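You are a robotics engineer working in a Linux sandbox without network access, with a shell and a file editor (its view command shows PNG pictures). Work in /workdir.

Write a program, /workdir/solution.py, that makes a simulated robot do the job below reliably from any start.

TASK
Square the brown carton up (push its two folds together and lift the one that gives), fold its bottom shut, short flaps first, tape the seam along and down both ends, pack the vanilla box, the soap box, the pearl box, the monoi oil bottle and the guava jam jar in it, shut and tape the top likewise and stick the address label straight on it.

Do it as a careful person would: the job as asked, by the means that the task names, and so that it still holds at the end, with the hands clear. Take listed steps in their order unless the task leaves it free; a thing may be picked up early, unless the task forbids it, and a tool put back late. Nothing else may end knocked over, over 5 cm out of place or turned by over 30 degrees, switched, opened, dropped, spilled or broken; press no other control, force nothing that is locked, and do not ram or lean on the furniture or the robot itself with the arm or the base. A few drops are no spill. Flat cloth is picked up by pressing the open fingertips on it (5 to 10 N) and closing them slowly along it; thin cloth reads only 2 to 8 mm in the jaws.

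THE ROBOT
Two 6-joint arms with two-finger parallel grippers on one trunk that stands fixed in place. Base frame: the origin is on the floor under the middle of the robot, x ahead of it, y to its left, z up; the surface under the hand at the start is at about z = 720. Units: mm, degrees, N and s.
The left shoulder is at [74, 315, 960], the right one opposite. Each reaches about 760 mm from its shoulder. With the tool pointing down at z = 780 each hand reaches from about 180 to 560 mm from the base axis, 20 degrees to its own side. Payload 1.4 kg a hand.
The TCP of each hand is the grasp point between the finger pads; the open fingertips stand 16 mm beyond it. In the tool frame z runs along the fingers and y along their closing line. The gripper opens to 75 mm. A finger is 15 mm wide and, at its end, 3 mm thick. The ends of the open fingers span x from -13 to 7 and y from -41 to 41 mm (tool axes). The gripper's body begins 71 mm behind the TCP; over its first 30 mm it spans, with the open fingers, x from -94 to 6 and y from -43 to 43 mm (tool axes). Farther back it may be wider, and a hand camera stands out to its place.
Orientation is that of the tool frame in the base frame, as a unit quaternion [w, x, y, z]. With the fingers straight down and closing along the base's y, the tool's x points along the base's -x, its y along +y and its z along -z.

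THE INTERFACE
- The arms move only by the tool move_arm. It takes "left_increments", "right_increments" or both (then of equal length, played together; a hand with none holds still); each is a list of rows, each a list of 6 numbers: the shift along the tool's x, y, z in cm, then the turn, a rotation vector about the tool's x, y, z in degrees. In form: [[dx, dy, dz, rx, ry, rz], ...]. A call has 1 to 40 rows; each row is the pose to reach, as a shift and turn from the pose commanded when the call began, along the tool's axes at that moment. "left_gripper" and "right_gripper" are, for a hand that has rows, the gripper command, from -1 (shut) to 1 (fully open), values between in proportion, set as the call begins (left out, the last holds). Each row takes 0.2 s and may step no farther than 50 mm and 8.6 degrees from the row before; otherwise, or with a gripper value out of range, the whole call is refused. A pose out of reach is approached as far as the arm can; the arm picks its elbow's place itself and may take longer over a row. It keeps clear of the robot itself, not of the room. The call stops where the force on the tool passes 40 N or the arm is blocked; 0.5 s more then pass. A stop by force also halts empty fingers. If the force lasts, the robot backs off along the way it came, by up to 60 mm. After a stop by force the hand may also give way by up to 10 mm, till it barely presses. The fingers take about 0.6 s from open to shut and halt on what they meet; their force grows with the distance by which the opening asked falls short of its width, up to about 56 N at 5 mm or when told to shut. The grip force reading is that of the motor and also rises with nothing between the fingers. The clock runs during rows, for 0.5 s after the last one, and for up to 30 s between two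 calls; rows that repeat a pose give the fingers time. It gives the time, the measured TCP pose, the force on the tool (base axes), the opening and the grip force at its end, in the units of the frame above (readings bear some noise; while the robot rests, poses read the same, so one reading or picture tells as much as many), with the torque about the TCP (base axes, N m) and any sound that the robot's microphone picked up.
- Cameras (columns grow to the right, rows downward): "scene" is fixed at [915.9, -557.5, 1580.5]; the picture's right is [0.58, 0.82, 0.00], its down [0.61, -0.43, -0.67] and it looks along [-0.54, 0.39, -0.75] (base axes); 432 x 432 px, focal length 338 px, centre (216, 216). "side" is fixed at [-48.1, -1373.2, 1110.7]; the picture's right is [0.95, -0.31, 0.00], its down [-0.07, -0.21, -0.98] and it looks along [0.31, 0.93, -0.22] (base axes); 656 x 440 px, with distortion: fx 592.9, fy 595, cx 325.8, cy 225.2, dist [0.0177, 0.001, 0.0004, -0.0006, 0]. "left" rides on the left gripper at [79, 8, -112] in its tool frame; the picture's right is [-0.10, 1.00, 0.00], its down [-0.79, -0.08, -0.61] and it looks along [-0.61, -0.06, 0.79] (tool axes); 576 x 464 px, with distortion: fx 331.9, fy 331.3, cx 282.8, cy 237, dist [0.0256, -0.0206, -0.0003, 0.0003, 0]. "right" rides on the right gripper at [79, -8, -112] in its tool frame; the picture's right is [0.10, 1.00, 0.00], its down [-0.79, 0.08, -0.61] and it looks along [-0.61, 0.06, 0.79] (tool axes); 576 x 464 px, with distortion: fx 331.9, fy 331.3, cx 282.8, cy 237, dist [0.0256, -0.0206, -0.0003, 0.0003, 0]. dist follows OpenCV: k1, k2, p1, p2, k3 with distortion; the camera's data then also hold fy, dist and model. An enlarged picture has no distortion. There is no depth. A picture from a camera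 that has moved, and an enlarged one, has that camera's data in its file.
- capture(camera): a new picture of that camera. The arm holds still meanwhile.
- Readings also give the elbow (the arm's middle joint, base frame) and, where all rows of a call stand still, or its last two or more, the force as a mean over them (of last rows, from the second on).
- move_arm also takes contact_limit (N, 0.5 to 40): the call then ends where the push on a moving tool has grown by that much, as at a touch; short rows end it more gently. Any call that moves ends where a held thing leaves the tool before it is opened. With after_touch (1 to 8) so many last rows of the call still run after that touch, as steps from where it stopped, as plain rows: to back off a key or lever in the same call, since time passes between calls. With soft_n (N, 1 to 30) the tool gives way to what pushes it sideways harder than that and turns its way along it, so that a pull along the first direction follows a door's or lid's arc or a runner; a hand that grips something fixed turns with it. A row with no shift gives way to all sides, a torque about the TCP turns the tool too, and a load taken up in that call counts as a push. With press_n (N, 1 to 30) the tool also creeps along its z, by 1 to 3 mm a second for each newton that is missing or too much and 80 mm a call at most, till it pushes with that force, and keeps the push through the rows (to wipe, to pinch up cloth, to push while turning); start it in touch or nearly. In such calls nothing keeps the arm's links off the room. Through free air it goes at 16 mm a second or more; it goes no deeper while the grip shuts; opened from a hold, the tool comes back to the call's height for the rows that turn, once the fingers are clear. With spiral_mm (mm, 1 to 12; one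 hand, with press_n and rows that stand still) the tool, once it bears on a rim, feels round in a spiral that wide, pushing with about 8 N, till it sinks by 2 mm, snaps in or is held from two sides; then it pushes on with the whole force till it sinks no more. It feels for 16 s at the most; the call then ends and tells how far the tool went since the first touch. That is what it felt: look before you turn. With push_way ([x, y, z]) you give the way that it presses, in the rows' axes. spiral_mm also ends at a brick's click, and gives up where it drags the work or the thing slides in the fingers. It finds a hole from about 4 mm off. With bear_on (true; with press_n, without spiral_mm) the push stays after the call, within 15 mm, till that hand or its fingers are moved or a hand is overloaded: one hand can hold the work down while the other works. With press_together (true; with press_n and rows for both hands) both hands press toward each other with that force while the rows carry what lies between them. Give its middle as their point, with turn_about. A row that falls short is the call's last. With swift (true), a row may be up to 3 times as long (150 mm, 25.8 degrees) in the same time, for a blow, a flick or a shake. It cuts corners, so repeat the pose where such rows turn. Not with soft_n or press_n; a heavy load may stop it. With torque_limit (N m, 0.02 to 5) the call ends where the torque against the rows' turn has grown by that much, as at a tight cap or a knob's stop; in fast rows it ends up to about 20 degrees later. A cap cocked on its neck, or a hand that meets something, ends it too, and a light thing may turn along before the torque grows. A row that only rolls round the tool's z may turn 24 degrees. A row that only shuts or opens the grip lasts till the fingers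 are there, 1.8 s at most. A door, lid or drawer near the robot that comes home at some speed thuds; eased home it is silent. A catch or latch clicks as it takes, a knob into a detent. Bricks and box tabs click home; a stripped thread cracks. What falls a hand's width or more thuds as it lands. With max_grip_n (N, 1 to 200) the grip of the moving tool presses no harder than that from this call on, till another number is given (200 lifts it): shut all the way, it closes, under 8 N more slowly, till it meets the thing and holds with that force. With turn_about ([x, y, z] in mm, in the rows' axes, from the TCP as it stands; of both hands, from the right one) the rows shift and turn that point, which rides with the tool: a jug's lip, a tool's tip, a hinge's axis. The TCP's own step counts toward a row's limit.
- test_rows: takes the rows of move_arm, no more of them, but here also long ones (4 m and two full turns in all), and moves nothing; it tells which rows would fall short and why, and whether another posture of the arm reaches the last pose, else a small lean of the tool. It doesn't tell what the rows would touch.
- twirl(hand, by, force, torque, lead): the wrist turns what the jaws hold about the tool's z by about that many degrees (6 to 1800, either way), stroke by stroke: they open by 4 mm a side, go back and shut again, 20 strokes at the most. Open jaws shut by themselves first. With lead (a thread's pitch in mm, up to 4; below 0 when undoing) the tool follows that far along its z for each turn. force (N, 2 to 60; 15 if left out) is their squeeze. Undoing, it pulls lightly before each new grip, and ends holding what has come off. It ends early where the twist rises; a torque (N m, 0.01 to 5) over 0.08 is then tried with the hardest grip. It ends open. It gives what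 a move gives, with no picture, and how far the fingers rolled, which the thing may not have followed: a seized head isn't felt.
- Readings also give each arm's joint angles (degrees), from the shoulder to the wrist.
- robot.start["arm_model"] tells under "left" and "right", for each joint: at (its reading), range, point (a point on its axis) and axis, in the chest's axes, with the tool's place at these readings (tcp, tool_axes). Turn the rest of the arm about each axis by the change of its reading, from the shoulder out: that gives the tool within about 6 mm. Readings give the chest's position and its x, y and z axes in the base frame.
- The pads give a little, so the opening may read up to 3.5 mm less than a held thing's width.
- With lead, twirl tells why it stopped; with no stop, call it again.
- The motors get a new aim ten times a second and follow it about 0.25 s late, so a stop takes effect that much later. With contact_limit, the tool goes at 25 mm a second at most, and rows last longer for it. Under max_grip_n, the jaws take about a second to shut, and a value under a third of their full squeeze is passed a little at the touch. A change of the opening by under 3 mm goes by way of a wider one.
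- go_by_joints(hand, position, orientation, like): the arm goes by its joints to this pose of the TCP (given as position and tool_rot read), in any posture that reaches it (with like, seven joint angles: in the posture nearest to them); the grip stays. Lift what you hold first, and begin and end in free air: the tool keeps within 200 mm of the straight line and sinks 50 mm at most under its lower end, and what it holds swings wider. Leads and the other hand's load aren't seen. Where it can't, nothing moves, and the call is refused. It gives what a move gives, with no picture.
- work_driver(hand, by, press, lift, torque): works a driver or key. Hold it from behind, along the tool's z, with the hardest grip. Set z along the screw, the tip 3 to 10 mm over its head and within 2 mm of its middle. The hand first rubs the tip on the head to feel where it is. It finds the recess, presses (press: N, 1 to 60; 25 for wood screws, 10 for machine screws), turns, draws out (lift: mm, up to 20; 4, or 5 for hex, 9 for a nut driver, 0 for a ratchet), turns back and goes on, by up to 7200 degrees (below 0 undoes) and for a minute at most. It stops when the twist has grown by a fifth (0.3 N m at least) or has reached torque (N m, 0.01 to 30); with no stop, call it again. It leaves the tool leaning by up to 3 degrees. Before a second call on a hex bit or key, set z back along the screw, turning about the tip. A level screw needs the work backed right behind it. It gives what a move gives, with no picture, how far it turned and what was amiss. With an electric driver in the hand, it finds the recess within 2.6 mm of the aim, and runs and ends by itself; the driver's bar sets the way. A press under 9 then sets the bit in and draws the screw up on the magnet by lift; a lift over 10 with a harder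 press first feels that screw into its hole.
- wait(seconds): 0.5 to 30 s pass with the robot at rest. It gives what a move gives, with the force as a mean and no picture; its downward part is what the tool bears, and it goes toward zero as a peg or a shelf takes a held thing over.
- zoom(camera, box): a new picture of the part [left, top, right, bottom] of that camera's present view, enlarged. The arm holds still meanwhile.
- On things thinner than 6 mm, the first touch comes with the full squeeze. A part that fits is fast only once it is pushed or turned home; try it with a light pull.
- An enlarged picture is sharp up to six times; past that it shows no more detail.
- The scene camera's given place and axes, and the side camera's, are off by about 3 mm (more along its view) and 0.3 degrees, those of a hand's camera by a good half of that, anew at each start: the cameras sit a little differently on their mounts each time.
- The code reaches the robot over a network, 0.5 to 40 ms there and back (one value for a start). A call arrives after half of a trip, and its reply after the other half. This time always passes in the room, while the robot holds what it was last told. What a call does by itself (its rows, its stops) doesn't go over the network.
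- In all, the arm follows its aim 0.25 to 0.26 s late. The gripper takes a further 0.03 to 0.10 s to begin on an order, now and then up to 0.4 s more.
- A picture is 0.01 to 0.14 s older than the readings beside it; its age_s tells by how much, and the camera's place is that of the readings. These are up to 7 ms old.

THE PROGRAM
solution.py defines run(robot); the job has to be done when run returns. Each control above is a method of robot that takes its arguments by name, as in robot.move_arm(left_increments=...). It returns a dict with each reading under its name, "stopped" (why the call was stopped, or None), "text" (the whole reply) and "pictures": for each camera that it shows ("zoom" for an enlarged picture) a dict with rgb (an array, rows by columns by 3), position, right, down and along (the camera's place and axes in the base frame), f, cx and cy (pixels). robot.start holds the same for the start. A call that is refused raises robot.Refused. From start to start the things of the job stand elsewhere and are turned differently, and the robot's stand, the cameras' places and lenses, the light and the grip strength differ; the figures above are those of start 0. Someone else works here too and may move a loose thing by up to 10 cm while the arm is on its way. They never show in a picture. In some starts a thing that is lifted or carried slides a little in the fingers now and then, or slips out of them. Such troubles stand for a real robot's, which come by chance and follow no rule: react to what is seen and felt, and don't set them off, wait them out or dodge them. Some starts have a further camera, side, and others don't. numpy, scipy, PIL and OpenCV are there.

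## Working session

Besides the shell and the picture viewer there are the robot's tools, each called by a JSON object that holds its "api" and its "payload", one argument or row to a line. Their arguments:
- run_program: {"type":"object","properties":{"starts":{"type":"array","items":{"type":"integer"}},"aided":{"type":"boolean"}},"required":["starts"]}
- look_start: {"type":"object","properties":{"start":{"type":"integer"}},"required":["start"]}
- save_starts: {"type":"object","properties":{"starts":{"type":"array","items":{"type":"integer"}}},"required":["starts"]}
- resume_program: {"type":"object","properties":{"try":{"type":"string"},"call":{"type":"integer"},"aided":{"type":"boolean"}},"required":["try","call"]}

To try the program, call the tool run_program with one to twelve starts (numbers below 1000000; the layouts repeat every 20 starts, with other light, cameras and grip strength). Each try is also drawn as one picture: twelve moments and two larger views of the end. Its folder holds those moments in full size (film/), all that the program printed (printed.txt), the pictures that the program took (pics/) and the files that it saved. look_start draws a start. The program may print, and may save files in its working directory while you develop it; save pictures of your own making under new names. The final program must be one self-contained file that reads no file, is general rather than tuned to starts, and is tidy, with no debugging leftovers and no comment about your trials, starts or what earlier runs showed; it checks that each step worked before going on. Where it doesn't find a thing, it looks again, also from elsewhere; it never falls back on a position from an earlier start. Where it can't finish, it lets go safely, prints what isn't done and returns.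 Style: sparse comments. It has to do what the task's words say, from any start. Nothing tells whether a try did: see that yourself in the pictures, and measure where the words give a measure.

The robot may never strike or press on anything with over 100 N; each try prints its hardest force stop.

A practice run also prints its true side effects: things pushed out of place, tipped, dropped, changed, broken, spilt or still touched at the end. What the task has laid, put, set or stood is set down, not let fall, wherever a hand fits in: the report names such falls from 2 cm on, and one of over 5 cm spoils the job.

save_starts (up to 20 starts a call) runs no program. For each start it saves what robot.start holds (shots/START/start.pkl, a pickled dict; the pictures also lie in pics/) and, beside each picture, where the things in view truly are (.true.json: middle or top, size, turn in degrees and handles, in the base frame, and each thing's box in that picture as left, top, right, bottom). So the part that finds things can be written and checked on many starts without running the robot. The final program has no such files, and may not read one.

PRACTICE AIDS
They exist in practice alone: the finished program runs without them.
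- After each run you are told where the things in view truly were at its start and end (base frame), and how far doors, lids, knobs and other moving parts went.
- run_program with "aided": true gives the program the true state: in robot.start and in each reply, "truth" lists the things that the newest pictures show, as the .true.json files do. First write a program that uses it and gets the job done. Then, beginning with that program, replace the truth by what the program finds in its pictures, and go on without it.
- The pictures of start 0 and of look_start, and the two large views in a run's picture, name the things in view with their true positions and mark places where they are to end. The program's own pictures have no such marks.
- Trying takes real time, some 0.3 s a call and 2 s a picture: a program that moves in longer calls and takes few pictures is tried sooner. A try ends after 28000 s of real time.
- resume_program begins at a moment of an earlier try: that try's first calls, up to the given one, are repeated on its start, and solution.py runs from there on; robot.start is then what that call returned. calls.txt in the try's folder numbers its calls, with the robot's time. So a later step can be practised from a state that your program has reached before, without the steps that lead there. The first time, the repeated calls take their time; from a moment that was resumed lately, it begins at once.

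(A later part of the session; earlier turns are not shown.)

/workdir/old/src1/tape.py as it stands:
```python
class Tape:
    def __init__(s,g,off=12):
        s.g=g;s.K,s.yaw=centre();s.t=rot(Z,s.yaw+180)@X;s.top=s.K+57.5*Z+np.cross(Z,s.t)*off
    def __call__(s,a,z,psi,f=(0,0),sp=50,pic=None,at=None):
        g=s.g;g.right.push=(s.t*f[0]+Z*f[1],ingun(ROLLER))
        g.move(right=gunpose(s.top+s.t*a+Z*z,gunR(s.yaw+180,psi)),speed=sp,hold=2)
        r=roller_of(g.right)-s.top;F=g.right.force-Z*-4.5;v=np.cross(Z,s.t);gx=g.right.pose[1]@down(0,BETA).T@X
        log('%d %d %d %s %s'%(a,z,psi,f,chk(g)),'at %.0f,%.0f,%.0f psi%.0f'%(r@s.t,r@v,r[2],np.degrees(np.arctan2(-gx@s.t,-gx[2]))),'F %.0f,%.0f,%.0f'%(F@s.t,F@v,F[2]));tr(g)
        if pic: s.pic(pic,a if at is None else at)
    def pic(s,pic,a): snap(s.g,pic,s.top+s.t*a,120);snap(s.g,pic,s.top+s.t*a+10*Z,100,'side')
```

View /workdir/view/a.png

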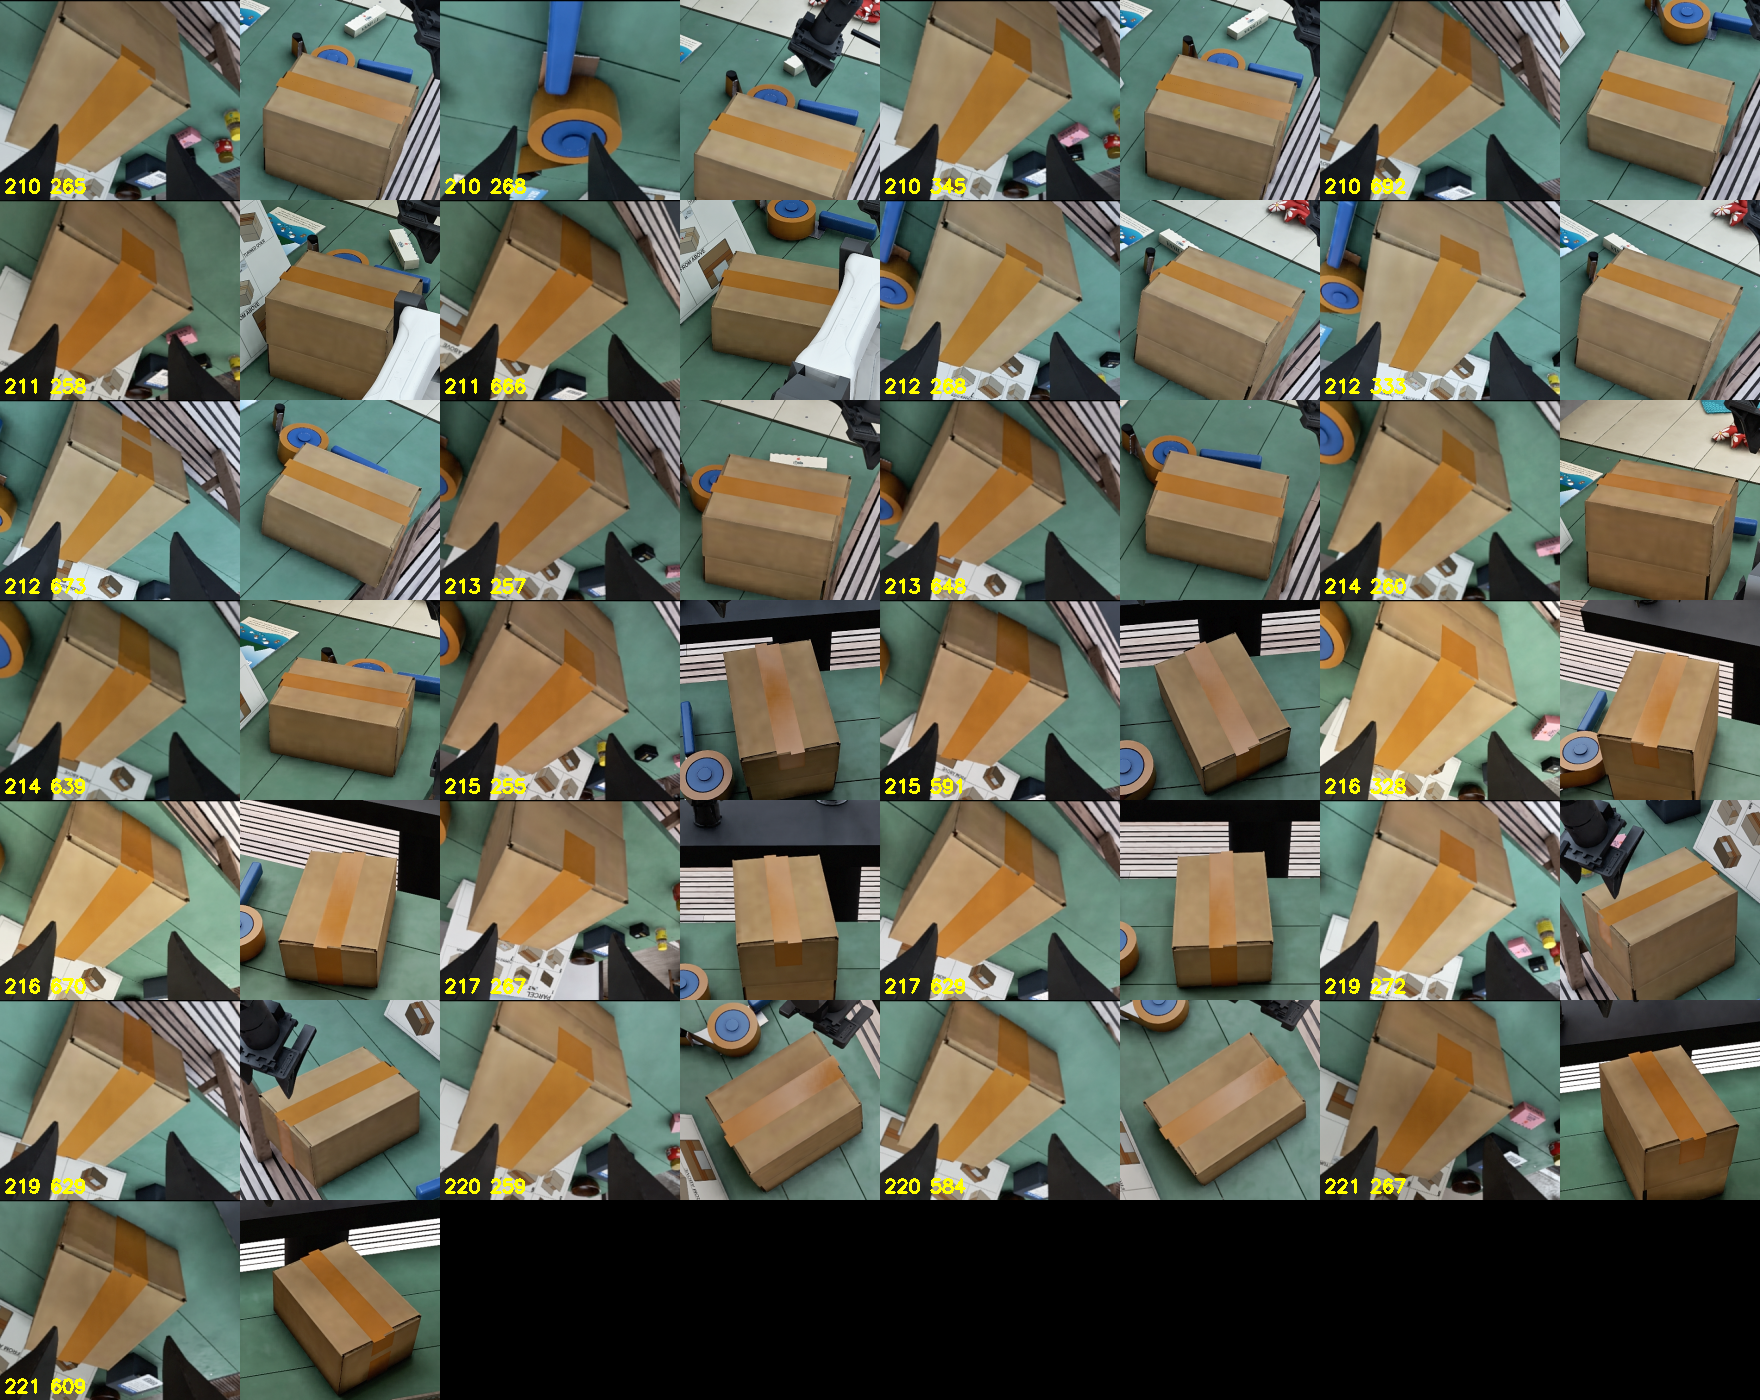

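```bash
cd /workdir && wc -l src/*.py && cat src/tape.py
```

```text
    68 src/body.py
     1 src/cal_dev.py
   160 src/carton.py
   182 src/core.py
   114 src/dev.py
     3 src/exp.py
    13 src/exp2.py
   115 src/eyes.py
   407 src/fold.py
    27 src/job.py
   358 src/motion.py
   321 src/pack.py
   207 src/see.py
   348 src/tape.py
   176 src/things.py
   223 src/work.py
  2723 total


# Shutting the long flaps and taping the seam

ROLLER = vec(141.5, -50.5, 29)
GUN_GRASP = vec(-47, -17, 24)
NOSE_DOWN = np.array([[0, 1, 0], [0, 0, -1], [-1, 0, 0]], float)
WALL = HALF_A + CARD / 2 + 12
# The roller's way: along the seam, above the top, and the gun's lean. Leaning more at the far end, the gun's side
# plate would meet the edge; leaning less at the near end, its blade cuts the tape.
OVER_END = (145, 72, 24)
FAR_WALL = ((152, 24, 20), (147, -42, 13), (WALL, -42, 13), (WALL, -26, 14), (WALL, -11, 17))
FAR_EDGE = ((142, 4, 22), (134, 20, 26), (116, 20, 28))
NEAR_EDGE = ((-122, 20, 37), (-143, 15, 43), (-144, -11, 48), (-WALL, -11, 48))
NEAR_WALL = ((-WALL, -48, 52),)
CUT = ((-WALL, -48, 44), (-138, -48, 36), (-141, -48, 28))
AWAY = ((-165, -40, 30), (-165, 40, 30))
SEAM_START, HALFWAY, PAST_PIN, SEAM_END = (109, 12, 28), (77, 12, 22), (-62, 12, 32), (-112, 12, 34)
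HOLDING = 13
# For the sake of reach, the gun may be skewed and banked a little at the near and the far end
TWISTS = ((0, 0), (5, 0), (0, -7), (5, -7), (9, -7)), ((0, 0), (-5, 0), (-5, 7))


def gun_grasp(place, slant):
    origin, R = standing(place)
    return origin + R @ GUN_GRASP, R @ down(0, slant)


def gun_hold(slant):
    return relative(gun_grasp(0 * X, slant), standing(0 * X))


def roller_pose(carton, hold, twists, a, height, lean):
    (near_skew, near_bank), (far_skew, far_bank) = twists
    skew = np.interp(a, (-120, 120), (near_skew, far_skew))
    bank = np.interp(a, (-135, -115, 115, 135), (near_bank, 0, 0, far_bank))
    return carrying(hold, carton.top(a, 0, height), rz(carton.yaw + skew) @ rx(bank) @ ry(-lean) @ NOSE_DOWN, ROLLER)


def straddle_pose(carton, turn, pitch, height):
    """The open fingers, one on each long flap."""
    return tip(carton.top(-40, 0, height), down(carton.yaw + turn, pitch), vec(6, 0, 16))


def watch_pose(carton, turn, aside):
    return shifted(straddle_pose(carton, turn, 52, 95), aside * carton.outward(2))


def pin_pose(carton, turn, pitch, height):
    return tip(carton.top(50, 48, height), down(carton.yaw + turn, pitch), CORNER)


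def tape_share(views, carton, end):
    """How much of the seam (0) or of an end wall (-1, 1) is redder along its middle than beside it; None if unseen."""
    spots = [(end * (WALL - 12), -depth) for depth in range(12, 48, 4)] if end else [(a, 0) for a in range(-108, 109, 9)]
    points = np.array([[carton.top(a, b, height) for b in (-9, 9, -42, 42)] for a, height in spots])
    normal, redder = (end * rz(carton.yaw) @ X if end else Z), []
    for view in views:
        if unit(view.p - points[0, 0]) @ normal > 0.2:
            colours = view.at(cv2.GaussianBlur(np.float32(view.rgb), (0, 0), 1.5), points)
            # Glare adds white, which leaves this difference as it is
            red = np.log(np.maximum(colours[..., 0] - colours[..., 1], 0) + 8)
            redder.append(np.where(view.at(view.clear, points).all(1), red[:, :2].max(1) - red[:, 2:].mean(1), -np.inf))
    redder = np.max(redder + [np.full(len(spots), -np.inf)], 0)
    seen = np.isfinite(redder)
    return (redder[seen] > 0.08).mean() if seen.mean() > 0.4 else None


class Taper(Folder):
    def plan_roller(self, carton, hold):
        """The gun's twists at both ends, and the room that they leave."""
        def score(rows, twist):
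            path = [roller_pose(carton, hold, (twist, twist), *at) for at in rows]
            return self.room({"right": path}, 22, alone=True, held=balls)

        balls = KINDS["tape gun"].balls(hold)
        ends = (SEAM_END,) + NEAR_EDGE[1:3] + NEAR_WALL + CUT[-1:] + AWAY, (OVER_END,) + FAR_WALL[:2] + FAR_EDGE[:1]
        plans = [self.choose(lambda twist: score(rows, twist), twists, enough=22, cost=lambda twist: 0.6 * abs(twist[0]) + abs(twist[1]))
                 for rows, twists in zip(ends, TWISTS)]
        twists = [plan[0][0] for plan in plans]
        return twists, min(room for _, room in plans) - 0.3 * np.abs(twists).sum()

    def plan_slant(self, carton):
        def score(slant):
            yield self.plan_roller(carton, gun_hold(slant))[1]
            yield self.gun_room(carton, slant) + 10

        return self.choose(score, (34, 28, 22, 40), enough=22)

    def plan_beside(self, carton, pose, width, rows, *ranges):
        """How the left hand is best held on the carton while the gun goes through these rows."""
        def score(*option):
            yield self.room({"left": [pose(carton, *option, 90)]}, width, alone=True) + 10
            yield 2 * self.room_to_push("left", pose(carton, *option, 0), (-HOLDING * Z, TIP))
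            yield self.room({"left": [pose(carton, *option, height) for height in (0, 25) for _ in rows], "right": guns * 2},
                            {"left": width, "right": 22}, held=KINDS["tape gun"].balls(hold))

        hold = gun_hold(34)
        twists = self.plan_roller(carton, hold)[0]
        guns = [roller_pose(carton, hold, twists, *at) for at in rows]
        return self.choose(score, *ranges, enough=22)

    def plan_straddle(self, carton):
        return self.plan_beside(carton, straddle_pose, 60, (HALFWAY,), (0, -10, -20, 15, -30), (50, 55, 45))

    def plan_pin(self, carton):
        return self.plan_beside(carton, pin_pose, 0, (PAST_PIN,) + CUT[-1:] + AWAY, (-90, -70, -50), (38, 46, 28))

    def gun_room(self, carton, slant):
        pose = gun_grasp(self.places["tape gun"], slant)
        path = [pose, hover(pose), shifted(pose, 100 * Z)]
        return self.room({"right": path}, 50, ("carton", "table", "tape gun"), True, [carton.bulk()])

    def tape_room(self, carton):
        carton = carton.moved(flaps=carton.flaps * [[0], [1]] + [[90], [0]])
        yield self.plan_slant(carton)[1]
        yield self.plan_flaps(carton, False)[1] + 8
        yield self.plan_straddle(carton)[1]
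        yield self.plan_pin(carton)[1] + 16

    def fold_long(self, side, option, start, weight=0.0):
        """Folds a long flap. The other hand pushes against that, and the carton goes where it yields; or it presses down."""
        carton, other = self.carton, self.arm[OTHER[side]]
        angles = [start] + [angle for angle in (10, 20, 31, 43, 56, 72, 90) if angle > min(start + 5, 80)]
        for before, angle in zip(angles, angles[1:]):
            normal = carton.on_flap(flap_of(carton, side, False), (before + angle) / 2, 0)[1]
            if not weight and before < 50:
                self.carton = slid(carton, b=other.miss @ rz(carton.yaw)[:, 1])
            self.arm[side].push = -6.5 * normal, TIP
            other.push = (3 if weight else 6.5) * normal * vec(1, 1, 0) - weight * Z, TIP
            moved = self.move(**{side: flap_pose(self.carton, side, False, option, angle), other.side: other.aim}, speed=80, hold=1)
            miss = self.arm[side].miss - other.miss * (not weight)
            # On a flap that has caught on a short one, the finger lags or slides toward the crease
            free = -33 < miss @ normal < 22 if angle < 60 else np.linalg.norm(miss) < (30 if angle < 90 else 20)
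            if not (moved and free):
                return False
        return True

    def crease_long(self, first):
        """Folds the long flaps one after the other and holds them; let go, they spring back only halfway."""
        def angle(side):
            return self.carton.flaps[0, flap_of(self.carton, side, False)]

        second = OTHER[first]
        options = self.come_to_flaps(False, {first: LONG_REACH, second: 35 if angle(second) < 20 else 10})
        folded = self.fold_long(first, options[first], angle(first))
        if folded:
            self.relax(second)
            self.arm[first].push = -12 * Z, TIP
            path = [flap_pose(self.carton, second, False, options[second], angle(second), *at)
                    for at in ((35, 14), (LONG_REACH, 14), (LONG_REACH, 0))]
            self.move(**{first: self.arm[first].aim, second: path}, speed=80)
            folded = self.fold_long(second, options[second], angle(second), 14)
        if folded:
            self.wait(20)
        self.relax()
        if not folded:
            self.move(**{side: shifted(arm.aim, 35 * Z) for side, arm in self.arm.items()}, speed=80)
        way = ((75, 66, 4), (55, 70, 8), (35, 74, 20), (20, 74, 60)) if folded else ((20, 105, 30), (10, 95, 60))
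        self.move(**{side: [flap_pose(self.carton, side, False, options[side], *at) for at in way] for side in SIGN}, speed=80)
        self.carton.flaps[0, ::2] = 53 if folded else 15
        self.note_carton(self.carton)
        if not folded:
            self.see_carton("left", "right", loose=(1.5, 25, 4))

    def see_gun(self):
        """Looks how the gun lies in the hand, and tells whether that is about as it should."""
        gun = self.right
        gun.held = NOTHING
        view = self.shoot("left")
        hold, quality = find_gun(view, gun.pose, gun.hold)
        seen = quality > 0.11
        if seen:
            gun.hold = hold
        gun.held = KINDS["tape gun"].balls(gun.hold)
        return seen

    def take_gun(self):
        slant = self.plan_slant(self.carton)[0][0]
        taken = self.pick("right", "tape gun", lambda place: gun_grasp(place, slant), 50, 22, 200)
        if not (taken or self.gun_fell):
            self.gun_rest = self.places["tape gun"]
        return taken

    def find_fallen_gun(self):
        self.gun_fell = True
        self.home("left")
        self.find_dropped("right", "tape gun")

    def return_gun(self):
        for _ in range(8):
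            try:
                if self.right.load or self.take_gun():
                    return self.put("right", "tape gun", self.gun_rest, 50)
            except Slipped:
                self.find_fallen_gun()
        raise Trouble("the tape gun is not put back")

    def fetch_gun(self):
        """Brings the gun to the far end of the seam, before the camera of the left hand; gives its twists."""
        def plan():
            def score(option):
                return self.room({"left": [watch_pose(self.carton, *option)] * 2, "right": guns}, widths)

            twists, room = self.plan_roller(self.carton, self.right.hold)
            guns = [roller_pose(self.carton, self.right.hold, twists, *at) for at in (OVER_END, FAR_WALL[0])]
            watch = self.choose(score, ((-15, 15), (-15, 50), (-25, 50), (-25, 90), (-35, 90), (-42, 130)), enough=22)[0][0]
            return {"left": watch_pose(self.carton, *watch), "right": guns[0]}, room

        widths = {"left": 75, "right": None}
        for _ in range(8):
            try:
                if not self.take_gun():
                    continue
                room = self.approach(plan, widths, loose=(1.5, 14, 4))
                if self.see_gun() and self.plan_roller(self.carton, self.right.hold)[1] > min(room, 6) - 8:
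                    return self.plan_roller(self.carton, self.right.hold)[0]
                self.put("right", "tape gun", self.gun_rest, 50)
            except Slipped:
                self.find_fallen_gun()
        raise Trouble("the tape gun does not stay in the hand")

    def shut_long(self, straddle):
        """Presses both long flaps down with the left hand and tells whether they are shut."""
        sprung = self.carton.flaps[0, ::2].min() < 70
        if not self.go("left", straddle_pose(self.carton, *straddle, 55), speed=80):
            return False
        self.settle("left")
        for height, width, weight in ((38, 75, 0), (25, 75, 5), (12, 64, 9), (0, 50, HOLDING)):
            self.left.push = -weight * Z * (sprung or height == 0), TIP
            pose = straddle_pose(self.carton, *straddle, height)
            self.go("left", pose, width, speed=35, hold=1)
        self.carton.flaps[0] = 90
        miss = self.left.pose[0] - pose[0]
        return abs(miss[2] + 2) < 9 and np.linalg.norm(miss) < 24

    def tape(self):
        """Runs the tape up the far wall, along the seam and down the near wall, while the left hand keeps the carton still.

        Tells whether the tape was heard to run, and in one piece.
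        """
        def roller():
            p, R = gun.pose
            return (p + R @ point - self.carton.top(0, 0, -rise)) @ rz(self.carton.yaw)

        def roll(rows, onward=0, weight=0, against=0):
            gun.push = rz(self.carton.yaw) @ vec(onward, 0, -weight), point
            if self.left.push:
                self.left.push = rz(self.carton.yaw) @ vec(against, 0, -HOLDING), TIP
            path = [shifted(roller_pose(self.carton, gun.hold, twists, *row), -rise * Z) for row in rows]
            return self.move(self.left.aim if self.left.push else None, path, speed=50, turn=20, hold=1)

        gun, twists, rise = self.right, self.fetch_gun(), 0
        point, straddle = gun.hold[0] + gun.hold[1] @ ROLLER, self.plan_straddle(self.carton)[0]
        if not (self.carton.shutting and roll(FAR_WALL[:1])):
            return False
        self.settle("right")
        if not self.shut_long(straddle):
            return False
        roll(FAR_WALL[1:3])
        roll(FAR_WALL[2:3], -5, against=3)
        sag = np.clip(FAR_WALL[2][1] - roller()[2], -5, 12)
        roll([(a, height + sag, lean) for a, height, lean in FAR_WALL[3:]], -5, against=3)
        self.carton = slid(self.carton, np.clip(roller()[0] + 1.5 - WALL, -1, 15))
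        self.heard = ""
        for inward in (0, 12, 24):
            roll(FAR_EDGE, -0.5)
            a = FAR_EDGE[-1][0] + np.clip(SEAM_START[0] - roller()[0], -20, 5) - inward
            roll([(a, 18, SEAM_START[2]), (a, *SEAM_START[1:])], -0.5)
            roll([(a, *SEAM_START[1:])], -1, 8)
            if roller()[2] > 1:
                break
        roll([HALFWAY], -1.5, 9, 1)
        self.relax("left")
        self.go("left", [straddle_pose(self.carton, *straddle, 20), shifted(straddle_pose(self.carton, *straddle, 50), rz(self.carton.yaw) @ vec(-30, 130, 0))])
        self.home("left")
        roll([PAST_PIN], -1, 8)
        pin = self.plan_pin(self.carton)[0]
        self.travel("left", pin_pose(self.carton, *pin, 45), 0)
        self.go("left", pin_pose(self.carton, *pin, 0), speed=50)
        self.left.push, a = (-HOLDING * Z, TIP), SEAM_END[0] + 14
        for part in (1, 0.8, 0):
            roll([(a, *SEAM_END[1:])], 0, 7)
            a += part * np.clip(SEAM_END[0] - roller()[0], -20, 5)
        # Resting on the top, the roller shows how much higher it truly is than reckoned
        rise = np.clip(SEAM_END[1] - 1 - roller()[2], -3, 12)
        # On its flaps, the carton swings a little to the right as the roller meets the wall
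        self.carton = slid(self.carton, b=-4 * (self.carton.stance == "legs"))
        for outward in (0, 10, 20):
            roll([(a - outward, height, lean) for a, height, lean in NEAR_EDGE[:-1]])
            if roller()[2] < -4:
                break
        roll(NEAR_EDGE[-1:])
        roll(NEAR_EDGE[-1:], 5, 0.5, -4)
        whole = "rip" in self.heard and "snap" not in self.heard
        rise -= 6 * (self.carton.stance == "upright")
        roll(NEAR_WALL, 5.5, 1, -4)
        roll(NEAR_WALL, 6.5, 1, -4)
        roll(CUT, 5.5, 1, -4)
        roll(AWAY)
        return whole

    def to_taping(self):
        """Brings the carton to where it is taped; once its long flaps are down, only if it has slid out of reach."""
        carton = self.carton
        ranges = self.edge_range(430, 90), (-140, -110, -170, -80, -200, -50, -230), (5, 0, 10, -5, 15, -10, 20)
        if carton.flaps[0, ::2].max() < 30:
            self.bring(self.tape_room, *ranges, lift=15 * (carton.stance == "legs"), enough=20)
        elif carton.shutting:
            hold = gun_hold(self.plan_slant(carton)[0][0])
            if self.plan_roller(carton, hold)[1] < -9 or self.plan_pin(carton)[1] < -25:
                self.slide(lambda carton: (room - 8 for room in self.tape_room(carton)), *ranges)

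    def taped(self):
        """The least share that shows tape, of the seam and of both ends."""
        self.home()
        if not self.carton.shutting:
            return 0
        shut, sprung = (self.carton.moved(flaps=np.array([[angle, 90, angle, 90], self.carton.flaps[1]])) for angle in (90, 53))
        self.note_carton(shut)
        self.see_carton(loose=(1.5, 1, 4), others=[sprung])
        carton = self.carton
        if carton.flaps[0, ::2].mean() < 75:
            return 0
        views = [self.look("right", carton.top(-70, 0, -20), 330, 0, 22), self.zoom(carton.top(0, 0, -20), 190)]
        shares = [tape_share(views, carton, end) for end in (-1, 0, 1)]
        return min(1 if share is None else share + slack for share, slack in zip(shares, (0.12, 0, 0.12)))

    def seal(self):
        strips, firsts = 0, itertools.cycle(SIGN)
        for _ in range(10):
            self.to_taping()
            if not self.carton.shutting:
                self.crease_long(next(firsts))
                continue
            fell = False
            try:
                strips += self.tape()
            except Slipped:
                fell = True
            self.relax()
            self.go("left", shifted(self.left.pose, 60 * Z))
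            if fell:
                self.find_fallen_gun()
            self.return_gun()
            if self.taped() > (0.7 if strips > 1 else 0.98) and strips:
                return
        raise Trouble("the seam is not taped from end to end")
```

```bash
cd /workdir && grep -n "def \|^class " src/pack.py && ls runs 2>/dev/null | tail -5; ls
```

```text
28:def good_grasp(name, place, pitch, along, skew=0):
32:def opening(name, skew=0):
36:def slot_path(carton, name, pitch, along, turn, tilt):
42:    def pose(a, b, up, tilt):
49:def gapes(view, carton):
56:def label_grasp(place, turn, roll, inward=12, up=1.0):
66:def label_pose(carton, turn, roll, a, height, pitch):
70:def dab_pose(carton, way, lean, turn, height, a=28, b=LABEL_B):
74:class Packer(Taper):
75:    def plan_pick(self, side, name, *grip):
77:        def score(yaw):
86:    def plan_slot(self, carton, side, name, pitch, along):
89:        def score(turn, tilt):
94:    def slot_room(self, carton, side, *names):
98:    def plan_pack(self, side, name):
99:        def score(*grip):
105:    def take_good(self, side, name, grip):
109:    def restage(self, side, name):
111:        def score(x, y, turn):
131:    def stow(self, side, name, grip):
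132:        def plan():
143:    def set_in(self, side, name, planned):
152:    def leave(self, side, name, path):
156:    def reseat(self, side, name, grip):
169:    def pack(self, side, name):
190:    def turn_over(self):
204:    def pack_all(self):
214:    def to_short(self):
217:    def plan_dab(self, carton, turn, roll):
218:        def score(*option):
224:    def plan_label(self, carton):
225:        def score(turn, roll):
233:    def to_label(self):
240:    def take_label(self):
257:    def lay_label(self, turn, roll):
280:    def press_label(self, place):
281:        def pose(option, height, along):
284:        def score(*option):
299:    def label(self):
313:    def give_up(self):
083_start217
083_start218
083_start219
083_start220
083_start221
__pycache__
b.sh
l.sh
old
pics
runs
shots
solution.py
src
src_bak_0615
src_bak_0810
src_bak_1200
src_bak_1430
start0
tools
view
```

```bash
cd /workdir && cat src/pack.py | sed -n 1,72p; sed -n 204,321p src/pack.py; cat tools/t73.py; cat tools/ed.py
```

```text
# Packing and labelling

FLOOR = TABLE + 6
# For each thing: its place in the carton and how far it leans as it goes in, then the height, width and force of the grip
SLOTS = {
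    "vanilla box": ((48, -45, -11), 21, 36, 20),
    "soap box": ((78, 40, 12), 21, 46, 20),
    "pearl box": ((78, -30, -9), 23, 52, 20),
    "monoi oil bottle": ((-2, -45, -8), 60, 36, 30),
    "guava jam jar": ((15, -2, 0), 57, 38, 30),
    "toppled monoi oil bottle": ((6, -45, -11), 20, 36, 30),
    "toppled guava jam jar": ((22, -3, -10), 24, 46, 30),
}
# The pitches, and the shifts along the thing, with which it may be gripped
GRIPS = {
    "vanilla box": ((30, 38, 46), (0, 12)),
    "soap box": ((40, 34, 46), (-6, -14)),
    "pearl box": ((40, 34, 46), (-6, -14)),
    "monoi oil bottle": ((4, 9, 0), (0,)),
    "guava jam jar": ((7, 11, 4), (0,)),
    "toppled monoi oil bottle": ((10, 8), (0,)),
    "toppled guava jam jar": ((15, 13, 18), (0,)),
}


def good_grasp(name, place, pitch, along, skew=0):
    return vec(*place[:2], TABLE + SLOTS[name][1]) + along * rz(place[2]) @ X, down(place[2] + skew, pitch)


def opening(name, skew=0):
    return 75 if skew else min(SLOTS[name][2] + 24, 75)


def slot_path(carton, name, pitch, along, turn, tilt):
    """From above the flaps down to the thing's place; it enters near the middle and tilted, for the sake of reach."""
    (a, b, lean), height, width, _ = SLOTS[name]
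    a, b = a + along, b - height * np.sin(np.radians(lean))
    height += FLOOR - TABLE + width / 2 * np.sin(np.radians(abs(lean)))

    def pose(a, b, up, tilt):
        return carton.floor(a, b, height + up), rz(carton.yaw) @ rx(lean * (up < 100)) @ down(turn, pitch + tilt)

    return [pose(a + 1.2 * tilt, 0, 215, tilt), pose(a + tilt, 0.2 * b, 145, 0.7 * tilt),
            pose(a + 0.5 * tilt, 0.8 * b, 78, 0.3 * tilt), pose(a, b, 20, 0), pose(a, b, 0, 0)]


def gapes(view, carton):
    """Whether the carton is open at the top, where a shut one is evenly bright; None if that is hidden."""
    points = np.array([carton.floor(a, b, HEIGHT + FLAP) for a in range(-105, 106, 15) for b in (-70, -55, -40, 40, 55, 70)])
    light = view.at(cv2.GaussianBlur(np.float32(view.rgb), (0, 0), 2), points).sum(1)[view.at(view.clear, points) > 0]
    return np.percentile(light, 10) < 0.7 * np.percentile(light, 90) if len(light) > 45 else None


def label_grasp(place, turn, roll, inward=12, up=1.0):
    return tip(vec(*place[:2], TABLE + 75 + up) + rz(place[2]) @ X * (inward - 57), down(place[2] + turn, 60) @ rz(roll))


# The label hangs from the fingers: its far end touches first, then it is bowed down. Along, height and pitch.
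LAYING = ((-25, 110, 62), (-25, 80, 62), (-25, 66, 62), (-32, 55, 62), (-42, 42, 62), (-50, 26, 60), (-54, 16, 56))
LEAVING = ((-62, 15, 56), (-70, 16, 56), (-80, 18, 56), (-105, 22, 56))
LABEL_B = 37


def label_pose(carton, turn, roll, a, height, pitch):
    return tip(carton.top(a, LABEL_B, height), down(carton.yaw + turn, pitch) @ rz(roll), TIP * X)


def dab_pose(carton, way, lean, turn, height, a=28, b=LABEL_B):
    return touching(carton.top(a, b, height), leaning(carton.yaw + way, lean) @ down(carton.yaw + turn), Z)

    def pack_all(self):
        """The right hand puts the vanilla box at the far end; the carton is then turned about for the left hand."""
        for side, some, yaw in (("right", GOODS[:1], 0), ("left", GOODS[1:], -180)):
            s = SIGN[side]
            self.note_carton(self.carton.facing(yaw))
            self.bring(lambda carton: self.slot_room(carton, side, *some[::-1]),
                       self.edge_range(400, 100), s * vec(100, 60, 140, 20, -20, 180), -s * vec(30, 20, 40, 10, 50), lift=0)
            for name in some:
                self.pack(side, name)

    def to_short(self):
        self.bring(self.short_room, self.edge_range(400, 95), (0, 30, -30, 60, -60), (-90, -80, -100), lift=0)

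    def plan_dab(self, carton, turn, roll):
        def score(*option):
            return self.room({"left": lefts, "right": [dab_pose(carton, *option, 0)] * 2}, {"left": 10, "right": 0}) - 10

        lefts = [label_pose(carton, turn, roll, *at) for at in (LAYING[-1], LEAVING[-1])]
        return self.choose(score, (90, 120, 60), (36,), (60, 30, 90), enough=10)

    def plan_label(self, carton):
        def score(turn, roll):
            grasp = label_grasp(self.places["label"], turn, roll)
            yield self.room({"left": [grasp, hover(grasp), shifted(grasp, 120 * Z)]}, 34, ("label", "table", "carton"), True, [carton.bulk()])
            yield self.room({"left": [label_pose(carton, turn, roll, *at) for at in LAYING[::3] + LEAVING[-1:]]}, 10, alone=True)
            yield self.plan_dab(carton, turn, roll)[1]

        return self.choose(score, (0, -12, 12), (90, -90), enough=10, cost=lambda turn, roll: 0.3 * abs(turn) + (roll < 0))

    def to_label(self):
        self.note_carton(self.carton.facing(0))
        if self.plan_label(self.carton)[1] < 5:
            self.carton.flaps[:] = 90
            self.slide(lambda carton: [self.plan_label(carton)[1] + 3],
                       self.edge_range(430, 110), (40, 0, 80, -40, 120), (-15, -5, -25, 5))

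    def take_label(self):
        for _ in range(4):
            turn, roll = self.plan_label(self.carton)[0]
            self.arrive({"left": hover(label_grasp(self.places["label"], turn, roll))}, 34)
            if self.see_thing("left", "label"):
                break
        place = self.places["label"]
        self.go("left", label_grasp(place, turn, roll, -15, 4), speed=80)
        self.settle("left")
        self.go("left", label_grasp(place, turn, roll), speed=40)
        if np.linalg.norm(self.left.force) < 12:
            self.settle("left")
        self.grip("left", 0, 30)
        self.go("left", [label_grasp(place, turn, roll, *at) for at in ((9, 16), (2, 41), (-18, 120))], speed=35)
        self.left.held = beads((0, 0, 10), vec(80, 0, -67) @ down(0, 60) @ rz(roll), 30)
        return turn, roll

    def lay_label(self, turn, roll):
        """Lays the label on a long flap; the right hand holds it there while the left draws out of the glue."""
        self.approach(lambda: ({"left": label_pose(self.carton, turn, roll, *LAYING[0])}, None), None, loose=(1, 1, 1))
        carton = self.carton
        self.go("left", label_pose(carton, turn, roll, *LAYING[1]))
        self.settle("left")
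        self.go("left", [label_pose(carton, turn, roll, *at) for at in LAYING[2:]], speed=30, hold=1)
        self.left.held = NOTHING
        dab = self.plan_dab(carton, turn, roll)[0]
        self.travel("right", dab_pose(carton, *dab, 45, b=-20), 0)
        self.go("right", [dab_pose(carton, *dab, 35), dab_pose(carton, *dab, 12)], speed=80)
        self.settle("right")
        self.go("right", dab_pose(carton, *dab, 0), speed=30)
        self.right.push = -8 * Z, TIP
        self.go("right", dab_pose(carton, *dab, 0), speed=30, hold=2)
        self.grip("left", 10)
        self.go("left", [label_pose(carton, turn, roll, *at) for at in LEAVING], speed=20)
        self.go("left", shifted(self.left.aim, rz(carton.yaw) @ vec(-10, 60, 50)))
        self.home("left")
        self.relax()
        self.go("right", dab_pose(carton, *dab, 70))
        self.home("right")

    def press_label(self, place):
        def pose(option, height, along):
            return dab_pose(self.carton, *option, height, a + along, b)

        def score(*option):
            return self.room({"right": [pose(option, height, along) for height in (0, 45) for along in (-48, 48)]}, alone=True)

        a, b, _ = (place - self.carton.place) * [1, 1, 0] @ rz(self.carton.yaw)
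        option = self.choose(score, (90, 60, 30), (36,), (60, 30, 90))[0]
        self.travel("right", pose(option, 45, 48), 0)
        for along in np.linspace(48, -48, 6):
            self.go("right", [pose(option, 12, along), pose(option, -1, along)], speed=50)
            self.right.push = -6 * Z, TIP
            self.go("right", pose(option, 0, along), speed=30, hold=2)
            self.relax()
            self.go("right", pose(option, 15, along))
        self.go("right", pose(option, 70, -48))
        self.home()

    def label(self):
        for _ in range(4):
            self.lay_label(*self.take_label())
            middle = self.carton.top(0, LABEL_B, 0)
            views = [self.zoom(middle, 170), self.look("left", middle, 300, 0, -10)]
            self.home()
            place, quality = find(views, "label", (*middle[:2], self.carton.yaw), (60, 60, 180), middle[2] - 75)
            if quality > FOUND:
                self.press_label(place)
                if abs(wrap(place[2] - self.carton.yaw, 90)) > 10:
                    raise Trouble("the label is askew")
                return
        raise Trouble("the label is not on the carton")

    def give_up(self):
        """Takes the hands off the work, puts back what they hold and clears them away."""
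        self.relax()
        for side, arm in self.arm.items():
            self.go(side, shifted(arm.pose, 50 * Z), None if arm.load else max(arm.width, 30), speed=60)
        for side, arm in self.arm.items():
            if arm.load:
                self.put(side, arm.thing, self.gun_rest if arm.thing == "tape gun" else self.places[arm.thing], 75)
        self.home()
exec(open('tools/t21.py').read())
h=restore('080_start118',5)
for stance,place in (('legs',(430,-107,5)),('legs',(448,-121,7)),('legs',(430,-140,0)),('legs',(463,-137,0)),('upright',(435,-80,10)),('upright',(456,-110,5)),('upright',(400,-55,15))):
    c=h.carton.moved(vec(*place));c.stance=stance;h.note_carton(c)
    sl=h.plan_slant(c);hold=gun_hold(sl[0][0]);tw=h.plan_roller(c,hold)
    guns=[roller_pose(c,hold,tw[0],*at) for at in (FAR_WALL[0],FAR_WALL[1],FAR_EDGE[1])]
    print(stance,place,sl[0],h.plan_straddle(c)[0])
    for pitch in (55,50,45):
        print('   ',pitch,' | '.join('%d: old %d g55 %d g0 %d'%(turn,h.plan_beside(c,straddle_pose,60,(HALFWAY,),(turn,),(pitch,))[1],gap(h.left.balls(straddle_pose(c,turn,pitch,55),75),h.right.balls(guns[0],22)),min(gap(h.left.balls(straddle_pose(c,turn,pitch,0),60),h.right.balls(q,22)) for q in guns)) for turn in (15,0,-10,-20,-30)))
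def sub(f,a,b,n=1):
    f='/workdir/src/'+f+'.py';s=open(f).read(); assert a in s,(f,a); open(f,'w').write(s.replace(a,b,n))
def cut(f,a,b,new=''):
    """replace from a up to (not including) b"""
    f='/workdir/src/'+f+'.py';s=open(f).read(); i=s.index(a); j=s.index(b,i+1) if b else len(s); open(f,'w').write(s[:i]+new+s[j:])
```

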